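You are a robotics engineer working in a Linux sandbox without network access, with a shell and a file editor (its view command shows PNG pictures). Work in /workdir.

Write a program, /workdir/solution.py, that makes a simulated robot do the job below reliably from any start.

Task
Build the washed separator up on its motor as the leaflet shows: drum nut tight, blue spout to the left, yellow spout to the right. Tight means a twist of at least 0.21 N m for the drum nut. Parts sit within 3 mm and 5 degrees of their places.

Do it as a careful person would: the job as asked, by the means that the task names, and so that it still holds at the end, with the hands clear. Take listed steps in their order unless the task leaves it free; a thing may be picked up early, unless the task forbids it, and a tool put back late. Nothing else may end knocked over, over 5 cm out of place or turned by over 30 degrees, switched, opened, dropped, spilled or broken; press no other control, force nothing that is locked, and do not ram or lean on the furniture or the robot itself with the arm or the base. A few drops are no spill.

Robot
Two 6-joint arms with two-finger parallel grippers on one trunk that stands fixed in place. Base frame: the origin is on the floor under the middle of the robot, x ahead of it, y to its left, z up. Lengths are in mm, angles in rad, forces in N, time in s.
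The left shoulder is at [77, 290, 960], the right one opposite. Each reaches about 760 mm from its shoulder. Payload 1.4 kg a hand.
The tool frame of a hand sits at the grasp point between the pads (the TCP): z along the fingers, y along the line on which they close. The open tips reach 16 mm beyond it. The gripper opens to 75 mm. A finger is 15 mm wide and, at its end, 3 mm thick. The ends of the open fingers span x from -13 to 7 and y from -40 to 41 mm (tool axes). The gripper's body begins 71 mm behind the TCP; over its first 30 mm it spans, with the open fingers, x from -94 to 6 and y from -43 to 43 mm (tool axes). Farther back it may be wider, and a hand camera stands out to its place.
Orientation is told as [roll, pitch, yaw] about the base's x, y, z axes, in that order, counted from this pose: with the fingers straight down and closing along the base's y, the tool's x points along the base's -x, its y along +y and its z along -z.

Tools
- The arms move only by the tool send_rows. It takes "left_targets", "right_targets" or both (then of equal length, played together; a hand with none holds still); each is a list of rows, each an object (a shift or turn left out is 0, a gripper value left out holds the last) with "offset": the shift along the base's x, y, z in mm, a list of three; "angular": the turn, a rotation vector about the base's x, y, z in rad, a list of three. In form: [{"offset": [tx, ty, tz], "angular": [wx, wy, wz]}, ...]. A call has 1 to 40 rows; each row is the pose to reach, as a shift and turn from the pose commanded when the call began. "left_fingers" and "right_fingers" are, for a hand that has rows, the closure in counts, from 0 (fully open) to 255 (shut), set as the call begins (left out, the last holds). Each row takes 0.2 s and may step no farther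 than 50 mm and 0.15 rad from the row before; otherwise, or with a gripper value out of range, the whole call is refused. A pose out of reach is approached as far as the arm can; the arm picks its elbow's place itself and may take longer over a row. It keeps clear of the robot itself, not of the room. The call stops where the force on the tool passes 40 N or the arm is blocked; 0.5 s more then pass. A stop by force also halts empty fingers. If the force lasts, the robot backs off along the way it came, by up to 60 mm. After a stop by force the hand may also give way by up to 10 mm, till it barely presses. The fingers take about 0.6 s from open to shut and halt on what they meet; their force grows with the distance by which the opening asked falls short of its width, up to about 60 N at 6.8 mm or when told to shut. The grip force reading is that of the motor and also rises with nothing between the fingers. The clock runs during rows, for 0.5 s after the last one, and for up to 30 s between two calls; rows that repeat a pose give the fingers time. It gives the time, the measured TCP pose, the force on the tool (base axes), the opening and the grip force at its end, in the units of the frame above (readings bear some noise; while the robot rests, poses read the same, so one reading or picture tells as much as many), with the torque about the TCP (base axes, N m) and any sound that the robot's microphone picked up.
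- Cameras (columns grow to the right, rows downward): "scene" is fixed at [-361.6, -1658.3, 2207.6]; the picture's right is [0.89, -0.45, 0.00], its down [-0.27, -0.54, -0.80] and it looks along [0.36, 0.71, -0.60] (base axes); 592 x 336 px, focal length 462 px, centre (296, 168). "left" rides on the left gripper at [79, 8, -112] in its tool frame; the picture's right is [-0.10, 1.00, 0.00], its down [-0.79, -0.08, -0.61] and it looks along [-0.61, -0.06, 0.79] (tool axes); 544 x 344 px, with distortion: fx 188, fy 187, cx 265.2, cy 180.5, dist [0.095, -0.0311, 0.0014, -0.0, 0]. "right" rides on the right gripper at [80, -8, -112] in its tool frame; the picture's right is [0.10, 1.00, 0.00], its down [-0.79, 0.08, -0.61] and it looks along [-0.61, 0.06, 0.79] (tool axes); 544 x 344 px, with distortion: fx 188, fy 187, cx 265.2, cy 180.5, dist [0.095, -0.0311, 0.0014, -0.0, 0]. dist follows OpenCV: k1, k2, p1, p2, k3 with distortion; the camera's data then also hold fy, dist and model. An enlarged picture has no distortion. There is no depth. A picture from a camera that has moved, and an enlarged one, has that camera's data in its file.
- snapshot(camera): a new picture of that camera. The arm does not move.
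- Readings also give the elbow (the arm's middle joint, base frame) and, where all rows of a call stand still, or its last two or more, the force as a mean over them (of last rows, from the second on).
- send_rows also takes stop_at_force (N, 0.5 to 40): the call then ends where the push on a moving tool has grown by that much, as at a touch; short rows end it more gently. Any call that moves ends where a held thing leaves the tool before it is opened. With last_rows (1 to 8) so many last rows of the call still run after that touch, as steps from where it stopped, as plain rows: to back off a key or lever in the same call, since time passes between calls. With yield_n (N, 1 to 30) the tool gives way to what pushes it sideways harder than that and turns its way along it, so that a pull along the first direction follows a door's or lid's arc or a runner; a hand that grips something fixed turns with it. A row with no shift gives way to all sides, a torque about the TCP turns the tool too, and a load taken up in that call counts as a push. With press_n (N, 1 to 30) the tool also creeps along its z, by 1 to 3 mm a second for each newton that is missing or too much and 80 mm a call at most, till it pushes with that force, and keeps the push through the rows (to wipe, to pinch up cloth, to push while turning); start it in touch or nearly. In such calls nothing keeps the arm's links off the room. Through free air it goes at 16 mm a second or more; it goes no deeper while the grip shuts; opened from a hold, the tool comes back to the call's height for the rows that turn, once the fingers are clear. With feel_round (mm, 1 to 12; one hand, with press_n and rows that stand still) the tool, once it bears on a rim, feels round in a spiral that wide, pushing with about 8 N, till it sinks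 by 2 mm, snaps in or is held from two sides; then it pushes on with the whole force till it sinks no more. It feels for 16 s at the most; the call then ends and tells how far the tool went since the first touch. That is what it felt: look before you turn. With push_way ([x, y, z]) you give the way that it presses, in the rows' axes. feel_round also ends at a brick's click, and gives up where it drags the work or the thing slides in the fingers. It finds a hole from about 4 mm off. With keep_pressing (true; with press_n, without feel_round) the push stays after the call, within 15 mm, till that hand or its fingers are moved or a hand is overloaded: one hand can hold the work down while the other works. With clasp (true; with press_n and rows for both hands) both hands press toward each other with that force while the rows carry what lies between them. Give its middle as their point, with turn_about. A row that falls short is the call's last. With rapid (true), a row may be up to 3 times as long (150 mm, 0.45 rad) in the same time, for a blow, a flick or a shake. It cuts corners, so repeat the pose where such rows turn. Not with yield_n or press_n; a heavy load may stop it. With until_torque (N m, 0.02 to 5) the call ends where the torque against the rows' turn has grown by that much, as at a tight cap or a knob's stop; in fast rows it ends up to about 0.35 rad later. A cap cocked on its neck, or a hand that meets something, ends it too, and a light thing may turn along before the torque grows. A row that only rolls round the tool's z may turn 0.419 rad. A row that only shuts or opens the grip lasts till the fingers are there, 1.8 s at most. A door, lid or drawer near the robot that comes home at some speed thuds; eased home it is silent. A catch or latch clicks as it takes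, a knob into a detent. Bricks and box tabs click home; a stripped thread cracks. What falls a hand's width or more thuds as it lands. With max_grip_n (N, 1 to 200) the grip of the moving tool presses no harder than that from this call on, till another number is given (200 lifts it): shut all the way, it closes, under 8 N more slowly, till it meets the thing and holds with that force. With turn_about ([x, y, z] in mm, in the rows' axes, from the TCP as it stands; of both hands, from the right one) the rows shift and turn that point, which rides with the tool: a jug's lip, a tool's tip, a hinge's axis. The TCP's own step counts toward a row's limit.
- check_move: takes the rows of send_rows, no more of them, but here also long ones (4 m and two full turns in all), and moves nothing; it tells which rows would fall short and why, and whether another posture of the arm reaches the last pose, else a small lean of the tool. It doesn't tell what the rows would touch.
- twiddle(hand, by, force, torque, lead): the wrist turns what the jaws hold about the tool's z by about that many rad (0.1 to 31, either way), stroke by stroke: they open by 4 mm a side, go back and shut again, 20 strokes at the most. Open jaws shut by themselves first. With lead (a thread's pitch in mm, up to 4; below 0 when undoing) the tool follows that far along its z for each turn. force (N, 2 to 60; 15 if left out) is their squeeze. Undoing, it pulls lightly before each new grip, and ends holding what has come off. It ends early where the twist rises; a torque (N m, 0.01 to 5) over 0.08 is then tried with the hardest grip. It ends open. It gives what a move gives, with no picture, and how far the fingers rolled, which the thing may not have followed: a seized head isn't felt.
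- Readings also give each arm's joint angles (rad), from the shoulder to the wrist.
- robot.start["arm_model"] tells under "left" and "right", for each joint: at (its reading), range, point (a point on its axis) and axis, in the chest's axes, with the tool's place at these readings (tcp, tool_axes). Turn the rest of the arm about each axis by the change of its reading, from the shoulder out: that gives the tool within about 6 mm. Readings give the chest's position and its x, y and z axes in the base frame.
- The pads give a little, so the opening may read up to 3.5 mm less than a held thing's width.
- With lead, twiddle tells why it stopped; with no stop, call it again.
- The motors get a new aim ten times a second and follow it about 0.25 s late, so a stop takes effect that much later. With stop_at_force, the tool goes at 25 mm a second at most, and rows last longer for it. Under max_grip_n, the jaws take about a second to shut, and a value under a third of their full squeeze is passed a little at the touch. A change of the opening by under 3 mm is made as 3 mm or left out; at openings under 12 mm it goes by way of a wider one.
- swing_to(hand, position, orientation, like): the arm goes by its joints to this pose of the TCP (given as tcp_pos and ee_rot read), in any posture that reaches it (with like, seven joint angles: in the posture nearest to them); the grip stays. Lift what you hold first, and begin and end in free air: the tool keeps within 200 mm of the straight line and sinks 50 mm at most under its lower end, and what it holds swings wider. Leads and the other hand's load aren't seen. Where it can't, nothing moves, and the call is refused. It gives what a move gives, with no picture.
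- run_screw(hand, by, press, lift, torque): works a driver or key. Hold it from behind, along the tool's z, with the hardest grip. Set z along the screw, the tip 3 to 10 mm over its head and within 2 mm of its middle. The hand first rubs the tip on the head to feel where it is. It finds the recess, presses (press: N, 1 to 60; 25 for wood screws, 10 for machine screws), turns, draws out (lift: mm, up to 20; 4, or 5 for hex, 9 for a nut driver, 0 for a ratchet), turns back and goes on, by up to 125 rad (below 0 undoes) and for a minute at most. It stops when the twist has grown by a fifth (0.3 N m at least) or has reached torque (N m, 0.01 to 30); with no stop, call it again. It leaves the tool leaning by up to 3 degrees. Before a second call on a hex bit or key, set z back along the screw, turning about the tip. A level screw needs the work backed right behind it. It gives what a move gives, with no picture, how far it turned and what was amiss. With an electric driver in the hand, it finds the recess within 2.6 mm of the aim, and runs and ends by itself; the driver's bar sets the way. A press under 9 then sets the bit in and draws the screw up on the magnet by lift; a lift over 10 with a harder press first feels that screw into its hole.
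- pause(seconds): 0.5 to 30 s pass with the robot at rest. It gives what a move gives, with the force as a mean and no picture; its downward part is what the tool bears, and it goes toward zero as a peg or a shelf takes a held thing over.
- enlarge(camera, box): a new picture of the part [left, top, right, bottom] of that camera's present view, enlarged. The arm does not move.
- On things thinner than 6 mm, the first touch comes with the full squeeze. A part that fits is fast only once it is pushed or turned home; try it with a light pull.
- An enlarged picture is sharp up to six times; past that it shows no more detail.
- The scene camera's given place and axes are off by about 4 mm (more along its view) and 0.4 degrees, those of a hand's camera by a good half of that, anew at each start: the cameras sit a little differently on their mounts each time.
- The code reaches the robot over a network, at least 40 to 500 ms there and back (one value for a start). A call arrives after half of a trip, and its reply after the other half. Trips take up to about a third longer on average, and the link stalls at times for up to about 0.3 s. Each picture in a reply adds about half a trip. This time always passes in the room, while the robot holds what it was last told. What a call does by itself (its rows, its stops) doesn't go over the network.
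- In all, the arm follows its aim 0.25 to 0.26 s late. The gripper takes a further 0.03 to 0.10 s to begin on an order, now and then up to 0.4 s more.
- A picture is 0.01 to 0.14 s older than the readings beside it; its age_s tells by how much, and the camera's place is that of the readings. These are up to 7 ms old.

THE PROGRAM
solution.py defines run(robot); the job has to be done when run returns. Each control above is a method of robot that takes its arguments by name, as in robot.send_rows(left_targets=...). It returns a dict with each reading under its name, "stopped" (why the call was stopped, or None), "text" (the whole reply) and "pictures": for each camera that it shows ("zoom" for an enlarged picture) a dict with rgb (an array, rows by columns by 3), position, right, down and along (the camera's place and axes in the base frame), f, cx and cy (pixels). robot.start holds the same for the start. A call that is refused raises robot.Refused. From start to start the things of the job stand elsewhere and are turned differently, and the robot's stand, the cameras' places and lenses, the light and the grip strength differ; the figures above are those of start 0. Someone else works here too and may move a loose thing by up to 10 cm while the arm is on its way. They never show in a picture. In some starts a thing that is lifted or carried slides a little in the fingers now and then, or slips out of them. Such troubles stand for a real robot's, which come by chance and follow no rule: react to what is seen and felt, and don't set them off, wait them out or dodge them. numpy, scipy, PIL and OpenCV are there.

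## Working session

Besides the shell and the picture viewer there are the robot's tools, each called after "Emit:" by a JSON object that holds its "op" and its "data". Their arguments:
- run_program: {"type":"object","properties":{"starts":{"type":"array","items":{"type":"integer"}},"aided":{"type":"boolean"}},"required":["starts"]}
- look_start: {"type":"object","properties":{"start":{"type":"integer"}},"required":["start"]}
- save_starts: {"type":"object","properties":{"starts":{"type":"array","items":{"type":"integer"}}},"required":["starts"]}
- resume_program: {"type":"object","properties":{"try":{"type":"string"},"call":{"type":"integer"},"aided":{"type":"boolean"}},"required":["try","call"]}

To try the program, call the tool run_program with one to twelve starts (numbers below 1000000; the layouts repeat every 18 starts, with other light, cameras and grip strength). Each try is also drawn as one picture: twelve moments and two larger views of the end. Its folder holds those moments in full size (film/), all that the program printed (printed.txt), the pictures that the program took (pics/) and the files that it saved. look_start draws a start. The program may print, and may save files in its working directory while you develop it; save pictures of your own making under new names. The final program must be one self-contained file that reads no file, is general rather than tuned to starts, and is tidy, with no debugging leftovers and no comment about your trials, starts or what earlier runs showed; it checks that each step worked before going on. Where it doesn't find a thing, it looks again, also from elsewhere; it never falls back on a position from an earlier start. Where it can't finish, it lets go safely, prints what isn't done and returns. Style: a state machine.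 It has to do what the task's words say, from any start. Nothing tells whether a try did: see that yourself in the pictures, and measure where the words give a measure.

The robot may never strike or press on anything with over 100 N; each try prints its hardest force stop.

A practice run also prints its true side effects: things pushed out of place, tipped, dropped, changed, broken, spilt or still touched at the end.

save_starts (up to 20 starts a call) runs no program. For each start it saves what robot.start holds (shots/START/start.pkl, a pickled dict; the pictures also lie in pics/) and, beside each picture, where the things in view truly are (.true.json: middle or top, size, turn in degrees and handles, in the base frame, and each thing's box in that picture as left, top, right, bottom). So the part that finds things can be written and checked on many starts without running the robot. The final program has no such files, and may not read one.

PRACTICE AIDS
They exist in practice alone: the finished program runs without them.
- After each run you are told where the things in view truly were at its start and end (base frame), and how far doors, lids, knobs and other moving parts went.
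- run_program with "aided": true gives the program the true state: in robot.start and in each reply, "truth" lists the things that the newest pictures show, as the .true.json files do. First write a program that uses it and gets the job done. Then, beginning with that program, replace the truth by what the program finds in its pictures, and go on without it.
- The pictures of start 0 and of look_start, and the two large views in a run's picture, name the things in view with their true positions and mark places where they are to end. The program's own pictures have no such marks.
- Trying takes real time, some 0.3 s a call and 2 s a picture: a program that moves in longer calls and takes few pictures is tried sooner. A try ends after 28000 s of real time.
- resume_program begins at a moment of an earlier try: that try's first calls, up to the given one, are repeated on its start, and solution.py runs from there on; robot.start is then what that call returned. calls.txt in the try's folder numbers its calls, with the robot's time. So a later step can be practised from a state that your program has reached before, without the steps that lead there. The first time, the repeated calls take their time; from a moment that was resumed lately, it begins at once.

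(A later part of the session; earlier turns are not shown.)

```bash
cd /workdir; cat src/d_arm.py
```

```text
# ---------------------------------------------------------------- moving an arm

class Arm:
    """One arm with its gripper and camera; all poses are true ones, as far as they are known."""
    FRICTION_LAG = np.array([2.6, 5.0, 5.0, 4.0, 4.5, 4.0]) * 1e-3
    STIFFNESS = np.array([80., 80., 80., 10., 10., 10.])
    WIDEST = 75.0

    def __init__(self, robot, name, calibration):
        self.robot, self.name, self.calibration = robot, name, calibration
        self.foot = calibration.feet[name]
        self.lens = robot.start['pictures'][name]
        self.posture = Posture(self.read_joints(*read_pose(robot.start, name)), np.zeros(6))
        self.note(robot.start)
        self.relax()
        self.other = None

    def read_joints(self, pos, rot):
        return joints_for(pos - self.foot, rot)

    def set_posture(self, q):
        self.posture = Posture(q, np.clip(self.posture.slack + (q - self.posture.q) / 0.003, -1, 1))

    def note(self, reply):
        self.set_posture(self.read_joints(*read_pose(reply, self.name)))
        self.opening = reply[self.name + '_opening']
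        self.force = np.array(reply[self.name + '_contact_force'])
        self.moment = np.array(reply[self.name + '_moment'])

    def pose(self):
        return self.calibration.hand_pose(self.name, self.posture)

    def joints(self, pos, rot):
        return self.calibration.joints(self.name, pos, rot)

    def send(self, path, opening=None, **options):
        """Plays joint readings as rows. Returns why the call was stopped, or None."""
        start, start_rot, _, _ = chain(self.commanded)
        pos, rot, _, _ = chain(np.array(path))
        options[self.name + '_targets'] = [{'offset': (p - start).tolist(), 'angular': w.tolist()}
                                           for p, w in zip(pos, turn_vector(rot @ start_rot.T))]
        if opening is not None:
            options[self.name + '_fingers'] = int(round(255 * (1 - np.clip(opening / self.WIDEST, 0, 1))))
        reply = self.robot.send_rows(**options)
        self.commanded = np.array(path[-1])
        for arm in (self, self.other):
            arm.note(reply)
            if reply['stopped'] or arm is self and 'out of reach' in reply['text']:
                arm.relax()
        return reply['stopped']

    def relax(self):
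        """After a stop the robot takes the measured pose for the commanded one."""
        self.commanded, self.lead, self.trim, self.push = self.posture.q, np.zeros(6), np.zeros(6), np.zeros(6)

    def aim(self):
        """The joint readings at which the arm is meant to be."""
        return self.commanded - self.lead - self.trim - self.push

    def rows_along(self, joints, speed, pace):
        """Spaces rows along a dense joint path, easing in and out."""
        joints = np.vstack([self.aim(), joints])
        pos, rot, _, _ = chain(joints)
        cost = np.maximum.reduce([norm(np.diff(pos, axis=0)) / min(0.2 * speed, 42),
                                  norm(turn_vector(rot[1:] @ inverse(rot[:-1]))) / (0.115 * pace),
                                  abs(np.diff(joints, axis=0)).max(1) / 0.15])
        done = np.r_[0, np.cumsum(cost + 1e-9)]
        count = int(np.ceil(done[-1] + 0.9))
        ease = np.minimum(1, 0.55 * np.minimum(np.arange(count) + 1, count - np.arange(count)))
        marks = np.cumsum(ease) / ease.sum() * done[-1]
        return np.stack([np.interp(marks, done, column) for column in joints.T], 1)

    def follow(self, joints, speed=210, pace=1.0, **options):
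        """Moves through a dense path of joint readings, leading each joint by its friction."""
        rows = self.rows_along(joints, speed, pace)
        steps = np.diff(np.vstack([self.aim(), rows]), axis=0)
        for first in range(0, len(rows), 39):
            path = []
            for row, step in zip(rows[first:first + 39], steps[first:]):
                self.lead = np.clip(self.lead + 5 * step, -self.FRICTION_LAG, self.FRICTION_LAG)
                path.append(row + self.lead + self.trim + self.push)
            stopped = self.send(path + path[-1:], **options)
            if stopped:
                return stopped
        return None

    def trace(self, pos, rot, speed, **options):
        """Moves through a dense list of poses."""
        joints = self.joints(pos, rot)
        if joint_room(joints[-1]) < -0.02:
            raise Trouble('a pose is out of reach')
        return self.follow(joints, speed, **options)

    def move(self, pos, rot, speed=120, **options):
        """Moves in a straight line."""
        start, start_rot = self.calibration.hand_pose(self.name, Posture(self.aim()))
        twist = turn_vector(rot @ start_rot.T)
        t = np.linspace(0, 1, int(max(norm(pos - start) / 5, norm(twist) / 0.03)) + 2)[1:, None]
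        return self.trace(start + t * (pos - start), turn(t * twist) @ start_rot, speed, **options)

    def settle(self, pos, tolerance):
        """Nudges the hand against its friction till the readings put it at the place (per axis)."""
        for gain in (0.9, 0.7, 0.7, 0.7):
            now, rot = self.pose()
            miss = pos - now
            if norm(miss / tolerance) < 1:
                return
            nudge = self.joints(now + miss * min(gain, 8 / norm(miss)), rot) - self.joints(now, rot)
            self.trim = self.trim + nudge
            self.send([self.commanded + nudge] * 2)

    def circle(self, pos, rot, radius):
        """Feels once round a place, and back to it."""
        a = np.linspace(0, 3 * np.pi, 60)
        r = radius * np.minimum(1, np.minimum(a, a[::-1]) / (np.pi / 2))
        self.trace(pos + np.c_[r * np.cos(a), r * np.sin(a), 0 * a], rot, 3.5 * radius)

    def bear(self, weight, point):
        """From the next move on, leads each soft joint as far as it needs to carry this weight (N) there."""
        _, _, points, axes = chain(self.posture.q)
        torques = [axis @ np.cross(point - self.foot - joint, weight * UP) for joint, axis in zip(points, axes)]
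        self.push = np.array(torques) / 1000 / self.STIFFNESS

    def press(self, force):
        """Bears straight down with this force (N)."""
        before = self.push
        self.bear(-force, self.pose()[0])
        if abs(self.push - before).max() > 0.002:
            self.send(self.commanded + np.outer([0.25, 0.5, 0.75, 1, 1], self.push - before))

    def grip(self, opening, force=None):
        options = {} if force is None else {'max_grip_n': force}
        return self.send([self.commanded], opening, **options)

    def look(self, points=None):
        """A picture: the whole view, or an enlargement round the given points."""
        if points is not None:
            pixels = View(self.lens, *self.calibration.camera_pose(self.name, self.posture)).project(points)
        for _ in range(3):
            if points is None:
                picture = self.robot.snapshot(camera=self.name)['pictures'][self.name]
            else:
                picture = enlarge(self.robot, self.name, pixels, self.lens['rgb'].shape)
            eye, axes = camera_place(picture)
            mount_eye, mount_axes = self.calibration.mounts[self.name]
            rot = axes @ mount_axes.T
            before = self.pose()[0]
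            self.set_posture(self.read_joints(eye - rot @ mount_eye, rot))
            if norm(self.pose()[0] - before) < 1.5:
                break
        view = View(picture, *self.calibration.camera_pose(self.name, self.posture))
        view.posture, view.hand = self.posture, self.name
        pos, rot = self.pose()
        solids = [np.array(PALM)] + mirrored(FINGER_TIP, self.opening) + mirrored(FINGER_ROOT, self.opening)
        view.hide([pos + solid @ rot.T for solid in solids], int(view.focal[0] / 110) + 1)
        return view

    def refresh(self, view):
        """Puts a view's camera where the calibration now has it."""
        view.eye, view.axes = self.calibration.camera_pose(self.name, view.posture)
        return view


def sight_fingers(arm):
    """Finds the open fingertips against something pale, to learn how the camera sits on the hand."""
    pos, rot = arm.pose()
    tips = np.array([point for point, in mirrored([FINGER_POINT], arm.opening)])
    view = arm.look(pos + (tips[:, None] + grid([9, 9, 9], 9)).reshape(-1, 3) @ rot.T)
    pos, rot = arm.pose()
    grey = np.log(view.image.mean(2) + 20)
    shifts = grid([3.5, 3.5, 0], 0.1)[:, :2] / view.pixel_size(pos)
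    found = []
    for tip, solid in zip(tips, mirrored(FINGER_TIP, arm.opening)):
        corners = cv2.convexHull(view.project(pos + solid @ rot.T).astype(np.float32))[:, 0]
        point = view.project(pos + rot @ tip)
        sides = np.roll(corners, -1, 0) - corners
        line = np.vstack([corner + np.arange(0, 1, 1.5 / norm(side))[:, None] * side
                          for corner, side in zip(corners, sides)])
        line = line[norm(line - point) < 11 / view.pixel_size(pos)]
        outward = unit(line - point - 8 / view.pixel_size(pos) * unit(corners.mean(0) - point))
        step = (view.at(grey, line + 2 * outward + shifts[:, None])
                - view.at(grey, line - 2 * outward + shifts[:, None])).mean(1)
        if step.max() > 0.15:
            found.append((tip, (point + shifts[step.argmax()] - view.centre) / view.focal))
    _, axes = arm.calibration.mount(arm.name)
    for tip, ray in found:
        seen = axes.T @ rot.T @ view.axes @ np.r_[ray, 1]
        arm.calibration.tips[arm.name].append((tip, seen[:2] / seen[2]))
    return len(found)


def read_pose(reply, hand):
    return np.array(reply[hand + '_tcp_pos'], float), Rotation.from_euler('xyz', reply[hand + '_ee_rot']).as_matrix()


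def enlarge(robot, camera, pixels, shape):
    """An enlarged picture round these pixels of the camera's whole view."""
    size = np.array(shape[1::-1], float)
    low, high = np.clip(pixels.min(0), 0, size), np.clip(pixels.max(0), 0, size)
    half = size / 2 * np.clip(((high - low) / size).max(), 1 / 5.5, 0.95)
    middle = np.clip((low + high) / 2, half, size - half)
    box = np.rint(np.r_[middle - half, middle + half]).astype(int).tolist()
    return robot.enlarge(camera=camera, box=box)['pictures']['zoom']


def make_arms(robot):
    feet, mounts = {}, {}
    for hand in HANDS:
        points = robot.start['arm_model'][hand]['point']
        feet[hand] = np.array(robot.start['chest position']) + [points[0][0], points[0][1], points[1][2]]
        pos, rot = read_pose(robot.start, hand)
        eye, axes = camera_place(robot.start['pictures'][hand])
        mounts[hand] = rot.T @ (eye - pos), rot.T @ axes
    calibration = Calibration(feet, mounts)
    left, right = (Arm(robot, hand, calibration) for hand in HANDS)
    left.other, right.other = right, left
    return calibration, {'left': left, 'right': right}


def frame_points(body, margin):
    """Points round a body, to aim a picture by."""
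    a = np.linspace(0, 2 * np.pi, 12, endpoint=False)
    rims = body.shape.rims
    ring = np.c_[np.cos(a), np.sin(a), 0 * a]
    return body.pos + np.vstack([ring * (r + margin) + (z + side * margin / 2) * UP
                                 for r, z in rims[:, :2] for side in (1, -1)]) @ body.rot.T
```

```bash
cd /workdir; cat src/e_plan.py
```

```text
# ---------------------------------------------------------------- the things on the table, and ways among them

# Spheres that cover the robot: x, y, z in hand axes and radius. A finger's count from its pad.
FINGER_SPHERES = np.array([(-4.5, 1.5, -14, 2), (4, 1.5, -14, 2), (-4.5, 2, -6, 2.5), (9, 2, -6, 2.5),
                           (-3.5, 3, 5, 3.5), (17, 2.5, 5, 3.5), (-2, 5, 18, 5), (24, 4, 18, 5), (2, 9, 35, 9),
                           (34, 7, 35, 8), (6, 13, 54, 13), (44, 10, 54, 12), (20, 12, 72, 14), (76, 10, 70, 12)])
BODY_SPHERES = np.array([(x, y, 86, 20) for x in (12, 45, 78) for y in (-26, 0, 26)]
                        + [(x, y, 78, 8) for x in (2, 30, 58, 86) for y in (-36, 36)]
                        + [(44, 0, z, 33) for z in (115, 145, 175)]
                        + [(x, 0, 127, 13) for x in (0, -25, -50)] + [(-87, 0, 122, 27), (82, 0, 102, 18)])
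LINK_RADII = np.array([37, 42, 50, 42, 42, 42, 44, 50])
TIP_SPHERES = 6


def carried(spheres, pos, rot):
    """Spheres (x, y, z, radius) of a frame at these poses."""
    points = pos[..., None, :] + spheres[:, :3] @ inverse(rot)
    return np.concatenate([points, np.broadcast_to(spheres[:, 3:], points.shape[:-1] + (1,))], -1)


def arm_spheres(arm, q, opening, load=()):
    """Spheres round the arm at these joint readings: the fingers' tips first, the load last."""
    fingers = np.stack([(FINGER_SPHERES + [0, opening / 2, 0, 0]) * [1, side, 1, 1] for side in (1, -1)], 1)
    pos, rot = arm.calibration.hand_pose(arm.name, Posture(q))
    _, _, (_, shoulder, elbow, cuff, wrist, _), axes = chain(q)
    links = np.stack([wrist + 60 * axes[4], (wrist + cuff) / 2, (shoulder + elbow) / 2]
                     + [cuff + t * (elbow - cuff) for t in np.linspace(0, 1, 5)], -2) + arm.foot
    return np.concatenate([carried(np.vstack([fingers.reshape(-1, 4), BODY_SPHERES]), pos, rot),
                           np.concatenate([links, 0 * links[..., :1] + LINK_RADII[:, None]], -1),
                           carried(np.reshape(load, (-1, 4)), pos, rot)], -2)


class Part:
    """One of the things to be built in. Its body is None while its place is not known."""

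    def __init__(self, kind, seat):
        self.kind, self.seat = kind, seat
        self.body = self.landmark = self.hold = None
        self.height = kind.rest
        self.last_seen = None
        self.placed = False
        self.off_axis = np.zeros(3)
        self.troubles = 0

    def forget(self, pos):
        self.body, self.landmark, self.last_seen = None, None, pos

    def spheres(self, tube=True):
        """Spheres along its outline, in its own frame."""
        shape = self.kind.shape
        corners = cv2.approxPolyDP(shape.profile.astype(np.float32), 2, True)[:, 0]
        rings = [np.c_[r * np.cos(a), r * np.sin(a), z + 0 * a, 1 + 0 * a] for r, z in corners
                 for a in [np.linspace(0, 2 * np.pi, int(r / 3) + 4, endpoint=False)]]
        return np.vstack(rings + ([self.kind.tube.spheres] if tube and self.kind.tube else []))


class Scene:
    """All that is known to stand on the table."""
    PEDESTAL = Shape([(0, -70), (90, -70), (90, 60), (0, 60)])
    AMPLE = 35.0
    # Waypoints round either end of a route: so far up, and so far back or to any side.
    LIFTS = ((35, 0), (70, 0), (70, 60), (110, 0), (110, 70), (160, 0), (160, 80), (160, 160), (220, 0), (220, 100),
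             (220, 200), (290, 100), (290, 220))
    DODGES = ((5, 60), (110, 75))
    MOST_LEGS = 400

    def __init__(self, calibration, arms):
        self.calibration, self.arms = calibration, arms
        self.motor = Part(MOTOR, 0)
        self.parts = [Part(kind, kind.seat + DISC_PITCH * (kind is DISC) * LEAFLET[:k].count(DISC))
                      for k, kind in enumerate(LEAFLET)]
        self.supports = []
        self.rails = np.zeros((0, 4))
        self.unknown_height = 125.0

    def bodies(self, but=None):
        return [part.body for part in [self.motor] + self.parts if part.body is not None and part is not but]

    def gaps(self, spheres, other=None, but=None, own=None):
        """How far each sphere is from the things on the table and from the other arm, if that is given."""
        points, reach = spheres[..., :3], spheres[..., 3:] + self.AMPLE
        gap = np.minimum(points[..., 2] - self.calibration.table - self.unknown_height, reach[..., 0])
        low, high = (points - reach).reshape(-1, 3).min(0), (points + reach).reshape(-1, 3).max(0)
        pedestals = [Body(self.PEDESTAL, arm.foot) for arm in self.arms.values()]
        for body in self.bodies(but) + self.supports + pedestals:
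            middle = body.point((body.shape.top + body.shape.bottom) / 2)
            extent = np.array([body.shape.radius] * 2 + [(body.shape.top - body.shape.bottom) / 2])
            if (middle + extent > low).all() and (middle - extent < high).all():
                near = (abs(points - middle) < extent + reach).all(-1)
                if body is own:
                    near[..., :2 * TIP_SPHERES] = False
                if body in pedestals:
                    near &= spheres[..., 3] < 50
                gap[near] = np.minimum(gap[near], body.shape.distance(body.local(points[near])))
        groups = [self.rails]
        if other is not None:
            groups.append(arm_spheres(other, other.posture.q, other.opening)[2 * TIP_SPHERES:] + [0, 0, 0, 6])
        groups += [carried(part.kind.tube.spheres, part.body.pos, part.body.rot) for part in self.parts
                   if part.kind.tube and part.body is not None and part is not but]
        for group in groups:
            if len(group):
                around = group[:, 3].max() + reach
                near = ((points > group[:, :3].min(0) - around) & (points < group[:, :3].max(0) + around)).all(-1)
                apart = cdist(points[near], group[:, :3]) - group[:, 3]
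                gap[near] = np.minimum(gap[near], apart.min(1))
        return gap - spheres[..., 3]

    def pose_costs(self, arm, pos, rot, opening, but=None, own=None):
        """What speaks against each pose: little room for the joints or round the hand."""
        q = arm.joints(pos, rot)
        room = joint_room(q)
        costs = np.full(room.shape, np.inf)
        k = room > 0.03
        if k.any():
            spheres = arm_spheres(arm, q[k], opening)
            tips = np.arange(spheres.shape[1]) < 2 * TIP_SPHERES
            gap = self.gaps(spheres, None, but, own)
            ease = np.where(tips, gap / 3, (gap - 2) / np.clip(1.3 * spheres[..., 3], 6, 22)).min(1)
            costs[k] = np.where(ease > 0, 2 * np.maximum(0, 1 - ease) ** 2 + 2 * np.maximum(0, 1 - room[k] / 0.3) ** 2,
                                np.inf)
        return costs

    def room_for(self, part, spheres, pos, rot):
        """The gap to all else of these spheres of a part, were it put on the table like that."""
        kept, self.unknown_height = self.unknown_height, -100.0
        gaps = self.gaps(carried(spheres, pos, rot), None, part).min(-1)
        self.unknown_height = kept
        return gaps

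    def free_spots(self, part):
        """Places on the table where the part can be put down, the roomiest and nearest to the motor first."""
        spots = self.area[self.area[:, 0] < self.motor.body.pos[0] - 20]
        spots = np.c_[spots, np.full(len(spots), self.calibration.table)]
        free = self.room_for(part, part.spheres(tube=False), spots, LEVEL)
        merit = np.where(free > 14, np.minimum(free, 35) - 0.05 * norm(spots - self.motor.body.pos), -np.inf)
        return spots[peaks(spots, merit, 55, 12)]

    def waypoints(self, arm, q):
        """Joint readings for the hand over and round the place that it has at q."""
        pos, rot = self.calibration.hand_pose(arm.name, Posture(q))
        inward = unit((arm.foot - pos) * FLAT)
        shifts = [rise * UP + back * inward for rise, back in self.LIFTS]
        shifts += [rise * UP + aside * way for rise, aside in self.DODGES
                   for way in about(2, np.arange(8) * np.pi / 4) @ inward]
        tilts = turn(np.outer([0, 0.15, 0.3, 0.45], np.cross(UP, inward))) @ rot
        options = arm.joints(pos + np.array(shifts)[:, None], tilts)
        return [row[room > 0.05][0] for row, room in zip(options, joint_room(options)) if room.max() > 0.05]

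    def clearances(self, arm, path, opening, part=None):
        """The least gap at each of the joint readings, with the part that is held."""
        load = () if part is None else carried(part.spheres(), *part.hold)
        return self.gaps(arm_spheres(arm, path, opening, load), arm.other).min(-1)

    def route(self, arm, goal, opening, part=None):
        """A dense joint path to the goal that keeps clear of things, with the part that is held."""
        nodes = np.array([arm.aim(), goal] + self.waypoints(arm, arm.aim()) + self.waypoints(arm, goal))
        at_nodes = self.clearances(arm, nodes, opening, part)
        places = np.stack([chain(nodes)[0], chain(nodes)[2][4]], 1)
        lengths = np.maximum(norm(places[:, None] - places).max(-1), 150 * abs(nodes[:, None] - nodes).max(-1))

        def stretch(i, j):
            return np.linspace(nodes[i], nodes[j], int(max(lengths[i, j] / 9, 3)))

        def wanted(path):
            from_ends = norm(chain(path)[0][:, None] - places[:2, 0])
            return np.minimum(margin, (at_nodes[:2] - 2.5 + 0.012 * margin * from_ends).min(1))

        for margin in (22, 14, 8):
            costs, checked = np.where(at_nodes < wanted(nodes), np.inf, lengths + 25), set()
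            while len(checked) < self.MOST_LEGS:
                total, before = dijkstra(costs, indices=0, return_predecessors=True)
                if not np.isfinite(total[1]):
                    break
                way = [1]
                while way[0] != 0:
                    way.insert(0, before[way[0]])
                legs = list(zip(way, way[1:]))
                for leg in [leg for leg in legs if leg not in checked]:
                    path = stretch(*leg)
                    checked.add(leg)
                    if (self.clearances(arm, path, opening, part) < wanted(path)).any():
                        costs[leg] = np.inf
                        break
                else:
                    return np.vstack([stretch(*leg) for leg in legs])
        raise Trouble('there is no clear way')


class Plan:
    """How a part goes from where it is to a goal: by which arm, held how, turned which way."""
    PITCHES = np.arange(0, 1.1, 0.07)
    YAWS = np.linspace(-np.pi, np.pi, 48, endpoint=False)
    STAND_OFF = (45.0, 6.0)
    HOVER = 12.0

    def __init__(self, scene, part, goal):
        self.scene, self.part = scene, part
        self.sides = np.array([1, -1] if part.kind.grip.offset else [0])
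        on_axis = norm((part.body.pos - goal.pos) * FLAT) < 30
        self.lift = goal.pos[2] - part.seat + part.kind.clear + self.HOVER - part.body.pos[2] if on_axis else part.kind.lift
        take = self.costs(part.body, [self.lift], self.STAND_OFF[0])
        rise = part.kind.clear + self.HOVER - part.seat - part.kind.drop
        put = self.costs(goal, [0.35 * rise, rise], 15, part.kind.drop)
        best = self.join(take, put)
        self.goal, self.final = goal, True
        if best[0] > 5:
            detour = min(self.detours(take, put), key=lambda way: way[0], default=(np.inf,))
            if detour[0] + 3 < best[0]:
                _, best, self.goal = detour
                self.final = False
        if not np.isfinite(best[0]):
            raise Trouble('no grip on the %s is in reach' % part.kind.name)
        self.cost, hand, side, pitch, take_yaw, put_yaw = best
        self.arm, self.side = scene.arms[HANDS[hand]], self.sides[side]
        self.take_rot, self.put_rot = (part.kind.grip.attitude(self.yaw(body) + self.YAWS[k], self.PITCHES[pitch], self.side)
                                       for body, k in ((part.body, take_yaw), (self.goal, put_yaw)))

    def retreat(self):
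        """How far the open hand rises from the part till it is over everything there."""
        kind = self.part.kind
        return max(kind.depth() + 15, self.final * (kind.clear + 10 - self.part.seat - kind.drop - kind.grip.height))

    def yaw(self, body):
        return bearing(body.rot[:, 0]) if self.part.kind.tube else 0.0

    def costs(self, body, lifts, above, drop=0.0, bare=False):
        """The costs of having the hand on the part there, by hand, side, pitch and yaw from the part's."""
        scene, part, grip = self.scene, self.part, self.part.kind.grip
        yaws = self.yaw(body) + self.YAWS
        rot = grip.attitude(yaws, self.PITCHES[:, None], self.sides[:, None, None])
        pos = grip.hand_place(body.pos, rot, self.sides[:, None, None, None]) + drop * UP
        kept, part.body = part.body, None if bare else body
        table = []
        for arm in scene.arms.values():
            aside = wrap(yaws - bearing(body.pos - arm.foot))
            costs = np.broadcast_to(np.where(abs(aside) < 1.7, 0.4 * aside ** 2 + 1.2 * self.PITCHES[:, None], np.inf),
                                    pos.shape[:-1]).copy()
            worst = np.zeros(costs.shape)
            stations = [(pos + lift * UP, grip.width, part) for lift in lifts]
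            stations += [(pos + lift * UP, grip.opening, None) for lift in (0, part.kind.depth() + above)]
            for place, opening, but in stations:
                k = np.isfinite(costs + worst)
                if k.any():
                    worst[k] = np.maximum(worst[k], scene.pose_costs(arm, place[k], rot[k], opening, but, part.body))
            table.append(costs + worst)
        part.body = kept
        return np.array(table)

    def join(self, take, put):
        """The cheapest pairing: cost, hand, side, pitch, and the yaws for taking and putting."""
        if self.part.kind.tube:
            total = take + put
            k = np.unravel_index(total.argmin(), total.shape)
            return total[k], *k, k[-1]
        total = take.min(-1) + put.min(-1)
        k = np.unravel_index(total.argmin(), total.shape)
        return total[k], *k, take[k].argmin(), put[k].argmin()

    def detours(self, take, put):
        """Ways by a free spot of the table, where the part changes hands or is gripped anew."""
        scene, part = self.scene, self.part
        for spot in scene.free_spots(part):
            there = self.costs(Body(part.kind.shape, spot), [40], self.STAND_OFF[0], bare=True)
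            for n in range(0, len(self.YAWS), 2) if part.kind.tube else [0]:
                rot = about(2, n * 2 * np.pi / len(self.YAWS))
                if not part.kind.tube or scene.room_for(part, part.kind.tube.spheres, spot, rot) > 14:
                    turned = np.roll(there, -n, -1)
                    first = self.join(take, turned)
                    yield first[0] + 1.3 * self.join(turned, put)[0], first, Body(part.kind.shape, spot, rot)


class Strokes:
    """The drum spins freely: where one hand holds its cover, and the arc in which the other turns the nut."""
    STEP = 0.07
    APART = 10.0
    WAY_IN = np.array([(0, 0, 0), (0, 0, 22), (-25, 0, 50)])

    def __init__(self, scene, cover, nut):
        self.scene, self.cover, self.nut = scene, cover, nut
        self.seat = cover.body.point(COVER.shape.top)
        arms = list(scene.arms.values())
        best = max((way for pair in (arms, arms[::-1]) for way in self.ways(*pair)), key=lambda way: way[0], default=None)
        if best is None:
            raise Trouble('there is no room to hold the drum and turn the nut')
        self.merit, self.holder, self.turner, self.hold_yaw, self.hold_pitch, self.pitch, self.start, self.end = best

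    def holder_pose(self, stage, yaw=None, pitch=None):
        yaw, pitch = (self.hold_yaw, self.hold_pitch) if yaw is None else (yaw, pitch)
        rot = attitude(yaw, pitch)
        return DRUM_GRIP.hand_place(self.cover.body.pos, rot, 0) + about(2, yaw) @ self.WAY_IN[stage], rot

    def turner_pose(self, yaw, lift=0.0):
        rot = attitude(yaw, self.pitch)
        return TURNING_GRIP.hand_place(self.seat + lift * UP, rot, 0), rot

    def ways(self, holder, turner):
        scene, foot = self.scene, self.seat
        hold_yaws, hold_pitches = (a.ravel() for a in np.meshgrid(
            bearing(foot - holder.foot) + np.arange(-1.2, 1.21, 0.12), np.arange(0.7, 1.5, 0.08)))
        poses = [self.holder_pose(stage, hold_yaws, hold_pitches) for stage in range(len(self.WAY_IN))]
        hold_costs = np.max([scene.pose_costs(holder, *pose, Arm.WIDEST, self.cover) for pose in poses], 0)
        yaws = bearing(foot - turner.foot) + np.arange(1.6, -1.61, -self.STEP)
        pitches = np.arange(0.14, 0.8, 0.07)
        rot = attitude(yaws[None], pitches[:, None])
        pos = TURNING_GRIP.hand_place(foot, rot, 0)
        free = np.all([scene.pose_costs(turner, pos + rise * UP, rot, NUT.grip.opening, self.nut) < 1.7
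                       for rise in (3, 32)], 0)
        if not free.any():
            return
        own = arm_spheres(turner, turner.joints(pos[free], rot[free]), NUT.grip.opening)
        for k in np.flatnonzero(hold_costs < 1.7):
            other = arm_spheres(holder, holder.joints(poses[0][0][k], poses[0][1][k]), DRUM_GRIP.width)
            apart = (cdist(own[..., :3].reshape(-1, 3), other[:, :3]) - other[:, 3]).min(1).reshape(len(own), -1)
            clear = free.copy()
            clear[free] = (apart - own[..., 3]).min(1) > self.APART
            for pitch, row in zip(pitches, clear):
                for first, last in np.flatnonzero(np.diff(np.r_[0, row, 0])).reshape(-1, 2):
                    arc = min(yaws[first] - yaws[last - 1], 2.0)
                    if arc > 0.4:
                        yield (np.log(arc) - 0.35 * hold_costs[k] - 0.5 * pitch, holder, turner, hold_yaws[k],
                               hold_pitches[k], pitch, yaws[first], yaws[first] - arc)
```

```bash
cd /workdir; cat src/f_find.py
```

```text
# ---------------------------------------------------------------- looking for things

class Eyes:
    """Finds and measures things with the hands' cameras, and learns the arms' errors from them."""
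    # Where to look over the table from: bearing (toward the other arm), reach, height and pitch.
    POSTS = ((0.5, 390, 1010, 0.25), (0.6, 270, 990, -0.05), (-0.35, 270, 990, -0.05), (-0.4, 400, 1010, 0.3),
             (0.05, 430, 990, 0.3), (0.95, 360, 1000, 0.15), (-0.85, 350, 1000, 0.15))
    REST = (-0.6, 300, 1030, 0.3)
    SURE = 0.72

    def __init__(self, scene):
        self.scene, self.calibration, self.arms = scene, scene.calibration, scene.arms
        self.motor_views = []
        self.support_marks = []

    def travel(self, arm, pos, rot, opening=None, part=None):
        """Takes the hand to a pose by a clear way, with the other arm at rest."""
        for other in self.arms.values():
            if other is not arm:
                self.rest(other)
        self.go(arm, arm.joints(pos, rot), opening, part)

    def go(self, arm, goal, opening=None, part=None):
        if joint_room(goal) < 0:
            raise Trouble('a pose is out of reach')
        for _ in range(3):
            early = opening is not None and all(self.scene.gaps(arm_spheres(arm, arm.posture.q, width)).min() > 10
                                                for width in np.linspace(arm.opening, opening, 4))
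            path = self.scene.route(arm, goal, max(arm.opening, opening if early else 0), part)
            stopped = arm.follow(path, opening=opening if early else None)
            if not stopped or norm(chain(goal)[0] - chain(arm.posture.q)[0]) < 6:
                return arm.grip(opening) if opening is not None and not early else None
            if part is not None and arm.opening < part.kind.grip.width - 5:
                break
        raise Trouble('the arm was stopped: %s' % stopped)

    def rise(self, arm, height, part=None):
        """Takes the hand straight up, by as much of this height as is in reach and clear."""
        pos, rot = arm.pose()
        heights = np.linspace(0, max(height, 0), 25)
        path = arm.joints(pos + heights[:, None] * UP, rot)
        gaps = self.scene.clearances(arm, path, arm.opening, part)
        heights = heights[np.cumprod((joint_room(path) > 0) & (gaps > min(gaps[0] - 4, 12))) > 0]
        if len(heights) and heights[-1] > 2:
            arm.move(pos + heights[-1] * UP, rot, 50)

    def post_pose(self, arm, post):
        heading, reach, height, pitch = post
        yaw = -np.sign(arm.foot[1]) * heading
        pos = arm.foot * FLAT + about(2, yaw) @ [reach, 0, height]
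        options = attitude(yaw, pitch + np.arange(0, 0.6, 0.04))
        return pos, options[np.argmax(joint_room(arm.joints(pos, options)) > 0.08)]

    def rest(self, arm):
        pos, rot = self.post_pose(arm, self.REST)
        if norm(arm.pose()[0] - pos) > 60:
            self.go(arm, arm.joints(pos, rot))

    def overlook(self, arm, post):
        self.travel(arm, *self.post_pose(arm, post), opening=Arm.WIDEST)
        return arm.look()

    def face(self, arm, point, distance, yaw=0.0, pitch=0.2, above=0.25, opening=None):
        """Brings the camera this far from the point, as near to the wanted attitude as there is room for."""
        yaws, pitches, distances = (a.ravel() for a in np.meshgrid(
            np.arange(-1.2, 1.21, 0.15), np.arange(-0.2, 1.01, 0.1), distance + np.array([0, 35, 80, 140, 220])))
        rot = attitude(bearing(point - arm.foot) + yaws, pitches)
        eye = self.calibration.mount(arm.name)[0]
        sight = about(1, above) @ unit([0, 0, -16] - eye)
        pos = point - distances[:, None] * (rot @ sight) - rot @ eye
        costs = (self.scene.pose_costs(arm, pos, rot, opening or arm.opening) + 2 * (yaws - yaw) ** 2
                 + 3 * (pitches - pitch) ** 2 + (distances - distance) / 100)
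        if not np.isfinite(costs.min()):
            raise Trouble('there is no place to look from')
        self.travel(arm, pos[costs.argmin()], rot[costs.argmin()], opening)

    def examine(self, arm, guess, leeway, but=None):
        """An enlarged picture of a body, with room for a spout's tube, and the fit to it."""
        points = frame_points(guess, 5 + 2 * leeway[0])
        if but is not None and but.kind.tube:
            points = np.vstack([points, guess.pos + grid([125, 125, 0], 125)[1::2]])
        view = arm.look(points)
        return view, match(view, guess, leeway, self.scene.bodies(but))

    def sight_tube(self, part, view):
        """How far a spout's tube is turned from where it is thought to be, by this view or by others."""
        body, others = part.body, self.scene.bodies(part)
        middle = body.pos + body.rot @ [70, 0, 15]
        arms = sorted(self.arms.values(), key=lambda arm: norm(middle + 150 * body.rot[:, 0] - arm.foot))
        for arm, yaw in [(arm, yaw) for arm in arms for yaw in (0, 0.5, -0.5)]:
            turned = part.kind.tube.turn_in(view, body, others, 0.5)
            if turned is not None:
                return turned
            self.face(arm, middle, 260, yaw, 0.1, 0.3)
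            view, fit = self.examine(arm, part.body, (2.5, 2.5, 2.5, 0.02), part)
            body = Body(fit.shape, fit.pos, body.rot)
        raise Trouble('the tube of the %s is not to be seen' % part.kind.name)

    def learn(self):
        """Solves the calibration anew and moves the known things with it."""
        self.calibration.solve()
        scene = self.scene
        for part in [scene.motor] + scene.parts:
            if part.placed:
                part.body.pos = scene.motor.body.point(part.seat) + part.off_axis
            elif part.body is not None and part.landmark is not None:
                part.body.pos = self.calibration.place(part.landmark, part.height)
        for body, (landmark, height) in zip(scene.supports, self.support_marks):
            body.pos = self.calibration.place(landmark, height)

    def orient(self, arm):
        """Sights the spouts, which stand out by their colour, while the camera may still be many degrees off."""
        spouts = [part for part in self.scene.parts if part.kind.tube]
        places = grid([330, 700, 0], 7) + [470, 0, self.calibration.table]
        for post in self.POSTS:
            view = self.overlook(arm, post)
            pos, rot = arm.pose()
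            eye, axes, found = view.eye, view.axes, []
            for error in np.array([0, -4, 4, -8, 8, -12, 12]) * DEG:
                tilt = turn(error * rot[:, 1])
                view.eye, view.axes = pos + tilt @ (eye - pos), tilt @ axes
                for part in spouts:
                    for _, place in seek(view, part.kind.shape, places, 1):
                        fit = match(view, Body(part.kind.shape, place), (5, 5, 12, 0.05))
                        found.append((fit.support * min(fit.count, 120), part,
                                      Body(fit.shape, eye + (fit.pos - view.eye) @ tilt, tilt.T @ fit.rot)))
            for _, part, guess in sorted(found, key=lambda entry: -entry[0])[:2]:
                close, fit = self.examine(arm, guess, (3, 3, 8, 0.03))
                if fit.support > 0.85 and fit.count > 150:
                    self.calibration.add(arm.name, close, fit, self.calibration.new_landmark(fit.pos), 0)
                    self.calibration.solve(4)
                    return self.learn()
        raise Trouble('no spout is to be seen')

    def study_motor(self, arm):
        """Sights the motor from several sides, and the fingertips against it."""
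        motor = self.scene.motor
        for distance, yaw, pitch in ((300, 0.6, 0.25), (280, 0, 0.7), (290, -0.6, 0.35)):
            self.face(arm, motor.body.point(60), distance, yaw, pitch, 0.3)
            view, fit = self.examine(arm, motor.body, (8, 8, 6, 0.02), motor)
            if fit.support > self.SURE:
                self.calibration.add(arm.name, view, fit, motor.landmark, 0)
                self.motor_views.append((view, fit))
                self.learn()
        for yaw in (0, 0.4, -0.4):
            self.face(arm, motor.body.point(90), 230, yaw, 0.3, 0, opening=36)
            if sight_fingers(arm) == 2:
                break
        self.learn()

    def read_motor_turn(self):
        angles = np.arange(-30, 30.1, 0.25) * DEG
        scores = sum(lug_scores(view, fit, angles) for view, fit in self.motor_views)
        self.scene.motor.body.rot = about(2, angles[np.argmax(scores)])

    def places_for(self, kind, height):
        """Where on the table a part of this kind may be, given what is known to stand there."""
        places = grid([330, 800, 0], np.clip(kind.shape.radius / 7, 3, 6)) + [470, 0, self.calibration.table + height]
        places = places[np.min([norm((places - arm.foot) * FLAT) for arm in self.arms.values()], 0) < 740]
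        for body in self.scene.bodies():
            places = places[norm((places - body.pos) * FLAT) > 0.8 * (min(body.shape.radius, 60) + kind.shape.radius)]
        return places

    def recognise(self, arm, view, parts, heights=None):
        """Seeks the parts in a whole view, and takes a closer look at what seems to be one."""
        for kind in dict.fromkeys(part.kind for part in parts):
            missing = [part for part in parts if part.kind is kind and part.body is None]
            arm.refresh(view)
            found = []
            for height in (heights or [kind.rest]) if missing else ():
                for _, place in seek(view, kind.shape, self.places_for(kind, height), len(missing) + 3):
                    fit = Fit(view, Body(kind.shape, place), (4, 4, 3, 0.015), self.scene.bodies(), 2.5)
                    if fit.support > 0.45 and view.sees(frame_points(fit, 0)).mean() > 0.65:
                        found.append((fit, height))
            found.sort(key=lambda entry: -entry[0].support * entry[0].colour)
            misses = 0
            for rough, height in found:
                if missing and misses < 2 and all(
                        norm((rough.pos - body.pos) * FLAT) > kind.shape.radius for body in self.scene.bodies()):
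                    if self.confirm(arm, missing[0], Body(kind.shape, rough.pos), height):
                        missing.pop(0)
                    else:
                        misses += 1

    def confirm(self, arm, part, guess, height):
        kind = part.kind
        view, fit = self.examine(arm, guess, (3, 3, 4, 0.015), part)
        if fit.support < self.SURE or fit.colour < 0.45 or abs(fit.measured.pos[2] - self.calibration.table - height) > 18:
            return False
        heading = kind.tube.turn_in(view, Body(kind.shape, fit.pos), self.scene.bodies(part)) if kind.tube else 0
        if heading is None:
            return False
        part.body, part.height = Body(kind.shape, fit.pos, about(2, heading)), height
        part.landmark = self.calibration.new_landmark(fit.pos)
        self.calibration.add(arm.name, view, fit, part.landmark, height)
        if height == kind.rest and kind in SUPPORTS and self.scene.unknown_height:
            self.scene.supports.append(Body(SUPPORTS[kind], fit.pos))
            self.support_marks.append((part.landmark, height))
        self.learn()
        return True

    def sweep(self, parts, heights=None):
        """Looks over the table from one post after another till the parts are found."""
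        for posts in (self.POSTS[:2], self.POSTS[2:4], self.POSTS[4:]):
            for hand in reversed(HANDS):
                for post in posts:
                    if any(part.body is None for part in parts):
                        self.recognise(self.arms[hand], self.overlook(self.arms[hand], post), parts, heights)

    def search(self, part):
        """Looks for a part round the place where it was last, then all over the table."""
        heights = list(dict.fromkeys([0, part.kind.rest, BOARD_TOP]))
        if part.last_seen is not None:
            point = part.last_seen * FLAT + self.calibration.table * UP
            arm = min(self.arms.values(), key=lambda arm: norm(point - arm.foot))
            for yaw in (0, 0.6, -0.6):
                if part.body is None:
                    self.face(arm, point, 320, yaw, 0.1, 0.3, Arm.WIDEST)
                    self.recognise(arm, arm.look(), [part], heights)
        self.sweep([part], heights)

    def survey(self):
        """Finds the motor and, as far as they are to be seen, all parts."""
        scene = self.scene
        for arm in self.arms.values():
            self.orient(arm)
        self.sweep([scene.motor])
        if scene.motor.body is None:
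            raise Trouble('the motor is not to be seen')
        for hand in reversed(HANDS):
            self.study_motor(self.arms[hand])
        self.read_motor_turn()
        self.sweep(sorted(scene.parts, key=lambda part: (part.kind.shape.colour in ('pale', 'black', 'brass'),
                                                         -part.kind.shape.radius)))
        self.lay_out()

    def lay_out(self):
        """Works out the rack's rails and the stretch of the table that things have stood on."""
        scene = self.scene
        scene.unknown_height = 0.0
        pegs = np.array([body.pos[:2] for body in scene.supports if body.shape is not STAND]).reshape(-1, 2)
        steps = (pegs[:, None] - pegs).reshape(-1, 2)
        steps = steps[(norm(steps) > 70) & (norm(steps) < 105)]
        heading = np.angle(np.exp(4j * bearing(steps)).sum()) / 4
        for body in scene.supports:
            if body.shape is BOARD:
                scene.rails = carried(RAILS, body.pos, about(2, heading))
        places = grid([330, 800, 0], 20)[:, :2] + [470, 0]
        scene.area = places[Delaunay([body.pos[:2] for body in scene.bodies()]).find_simplex(places) >= 0]
```

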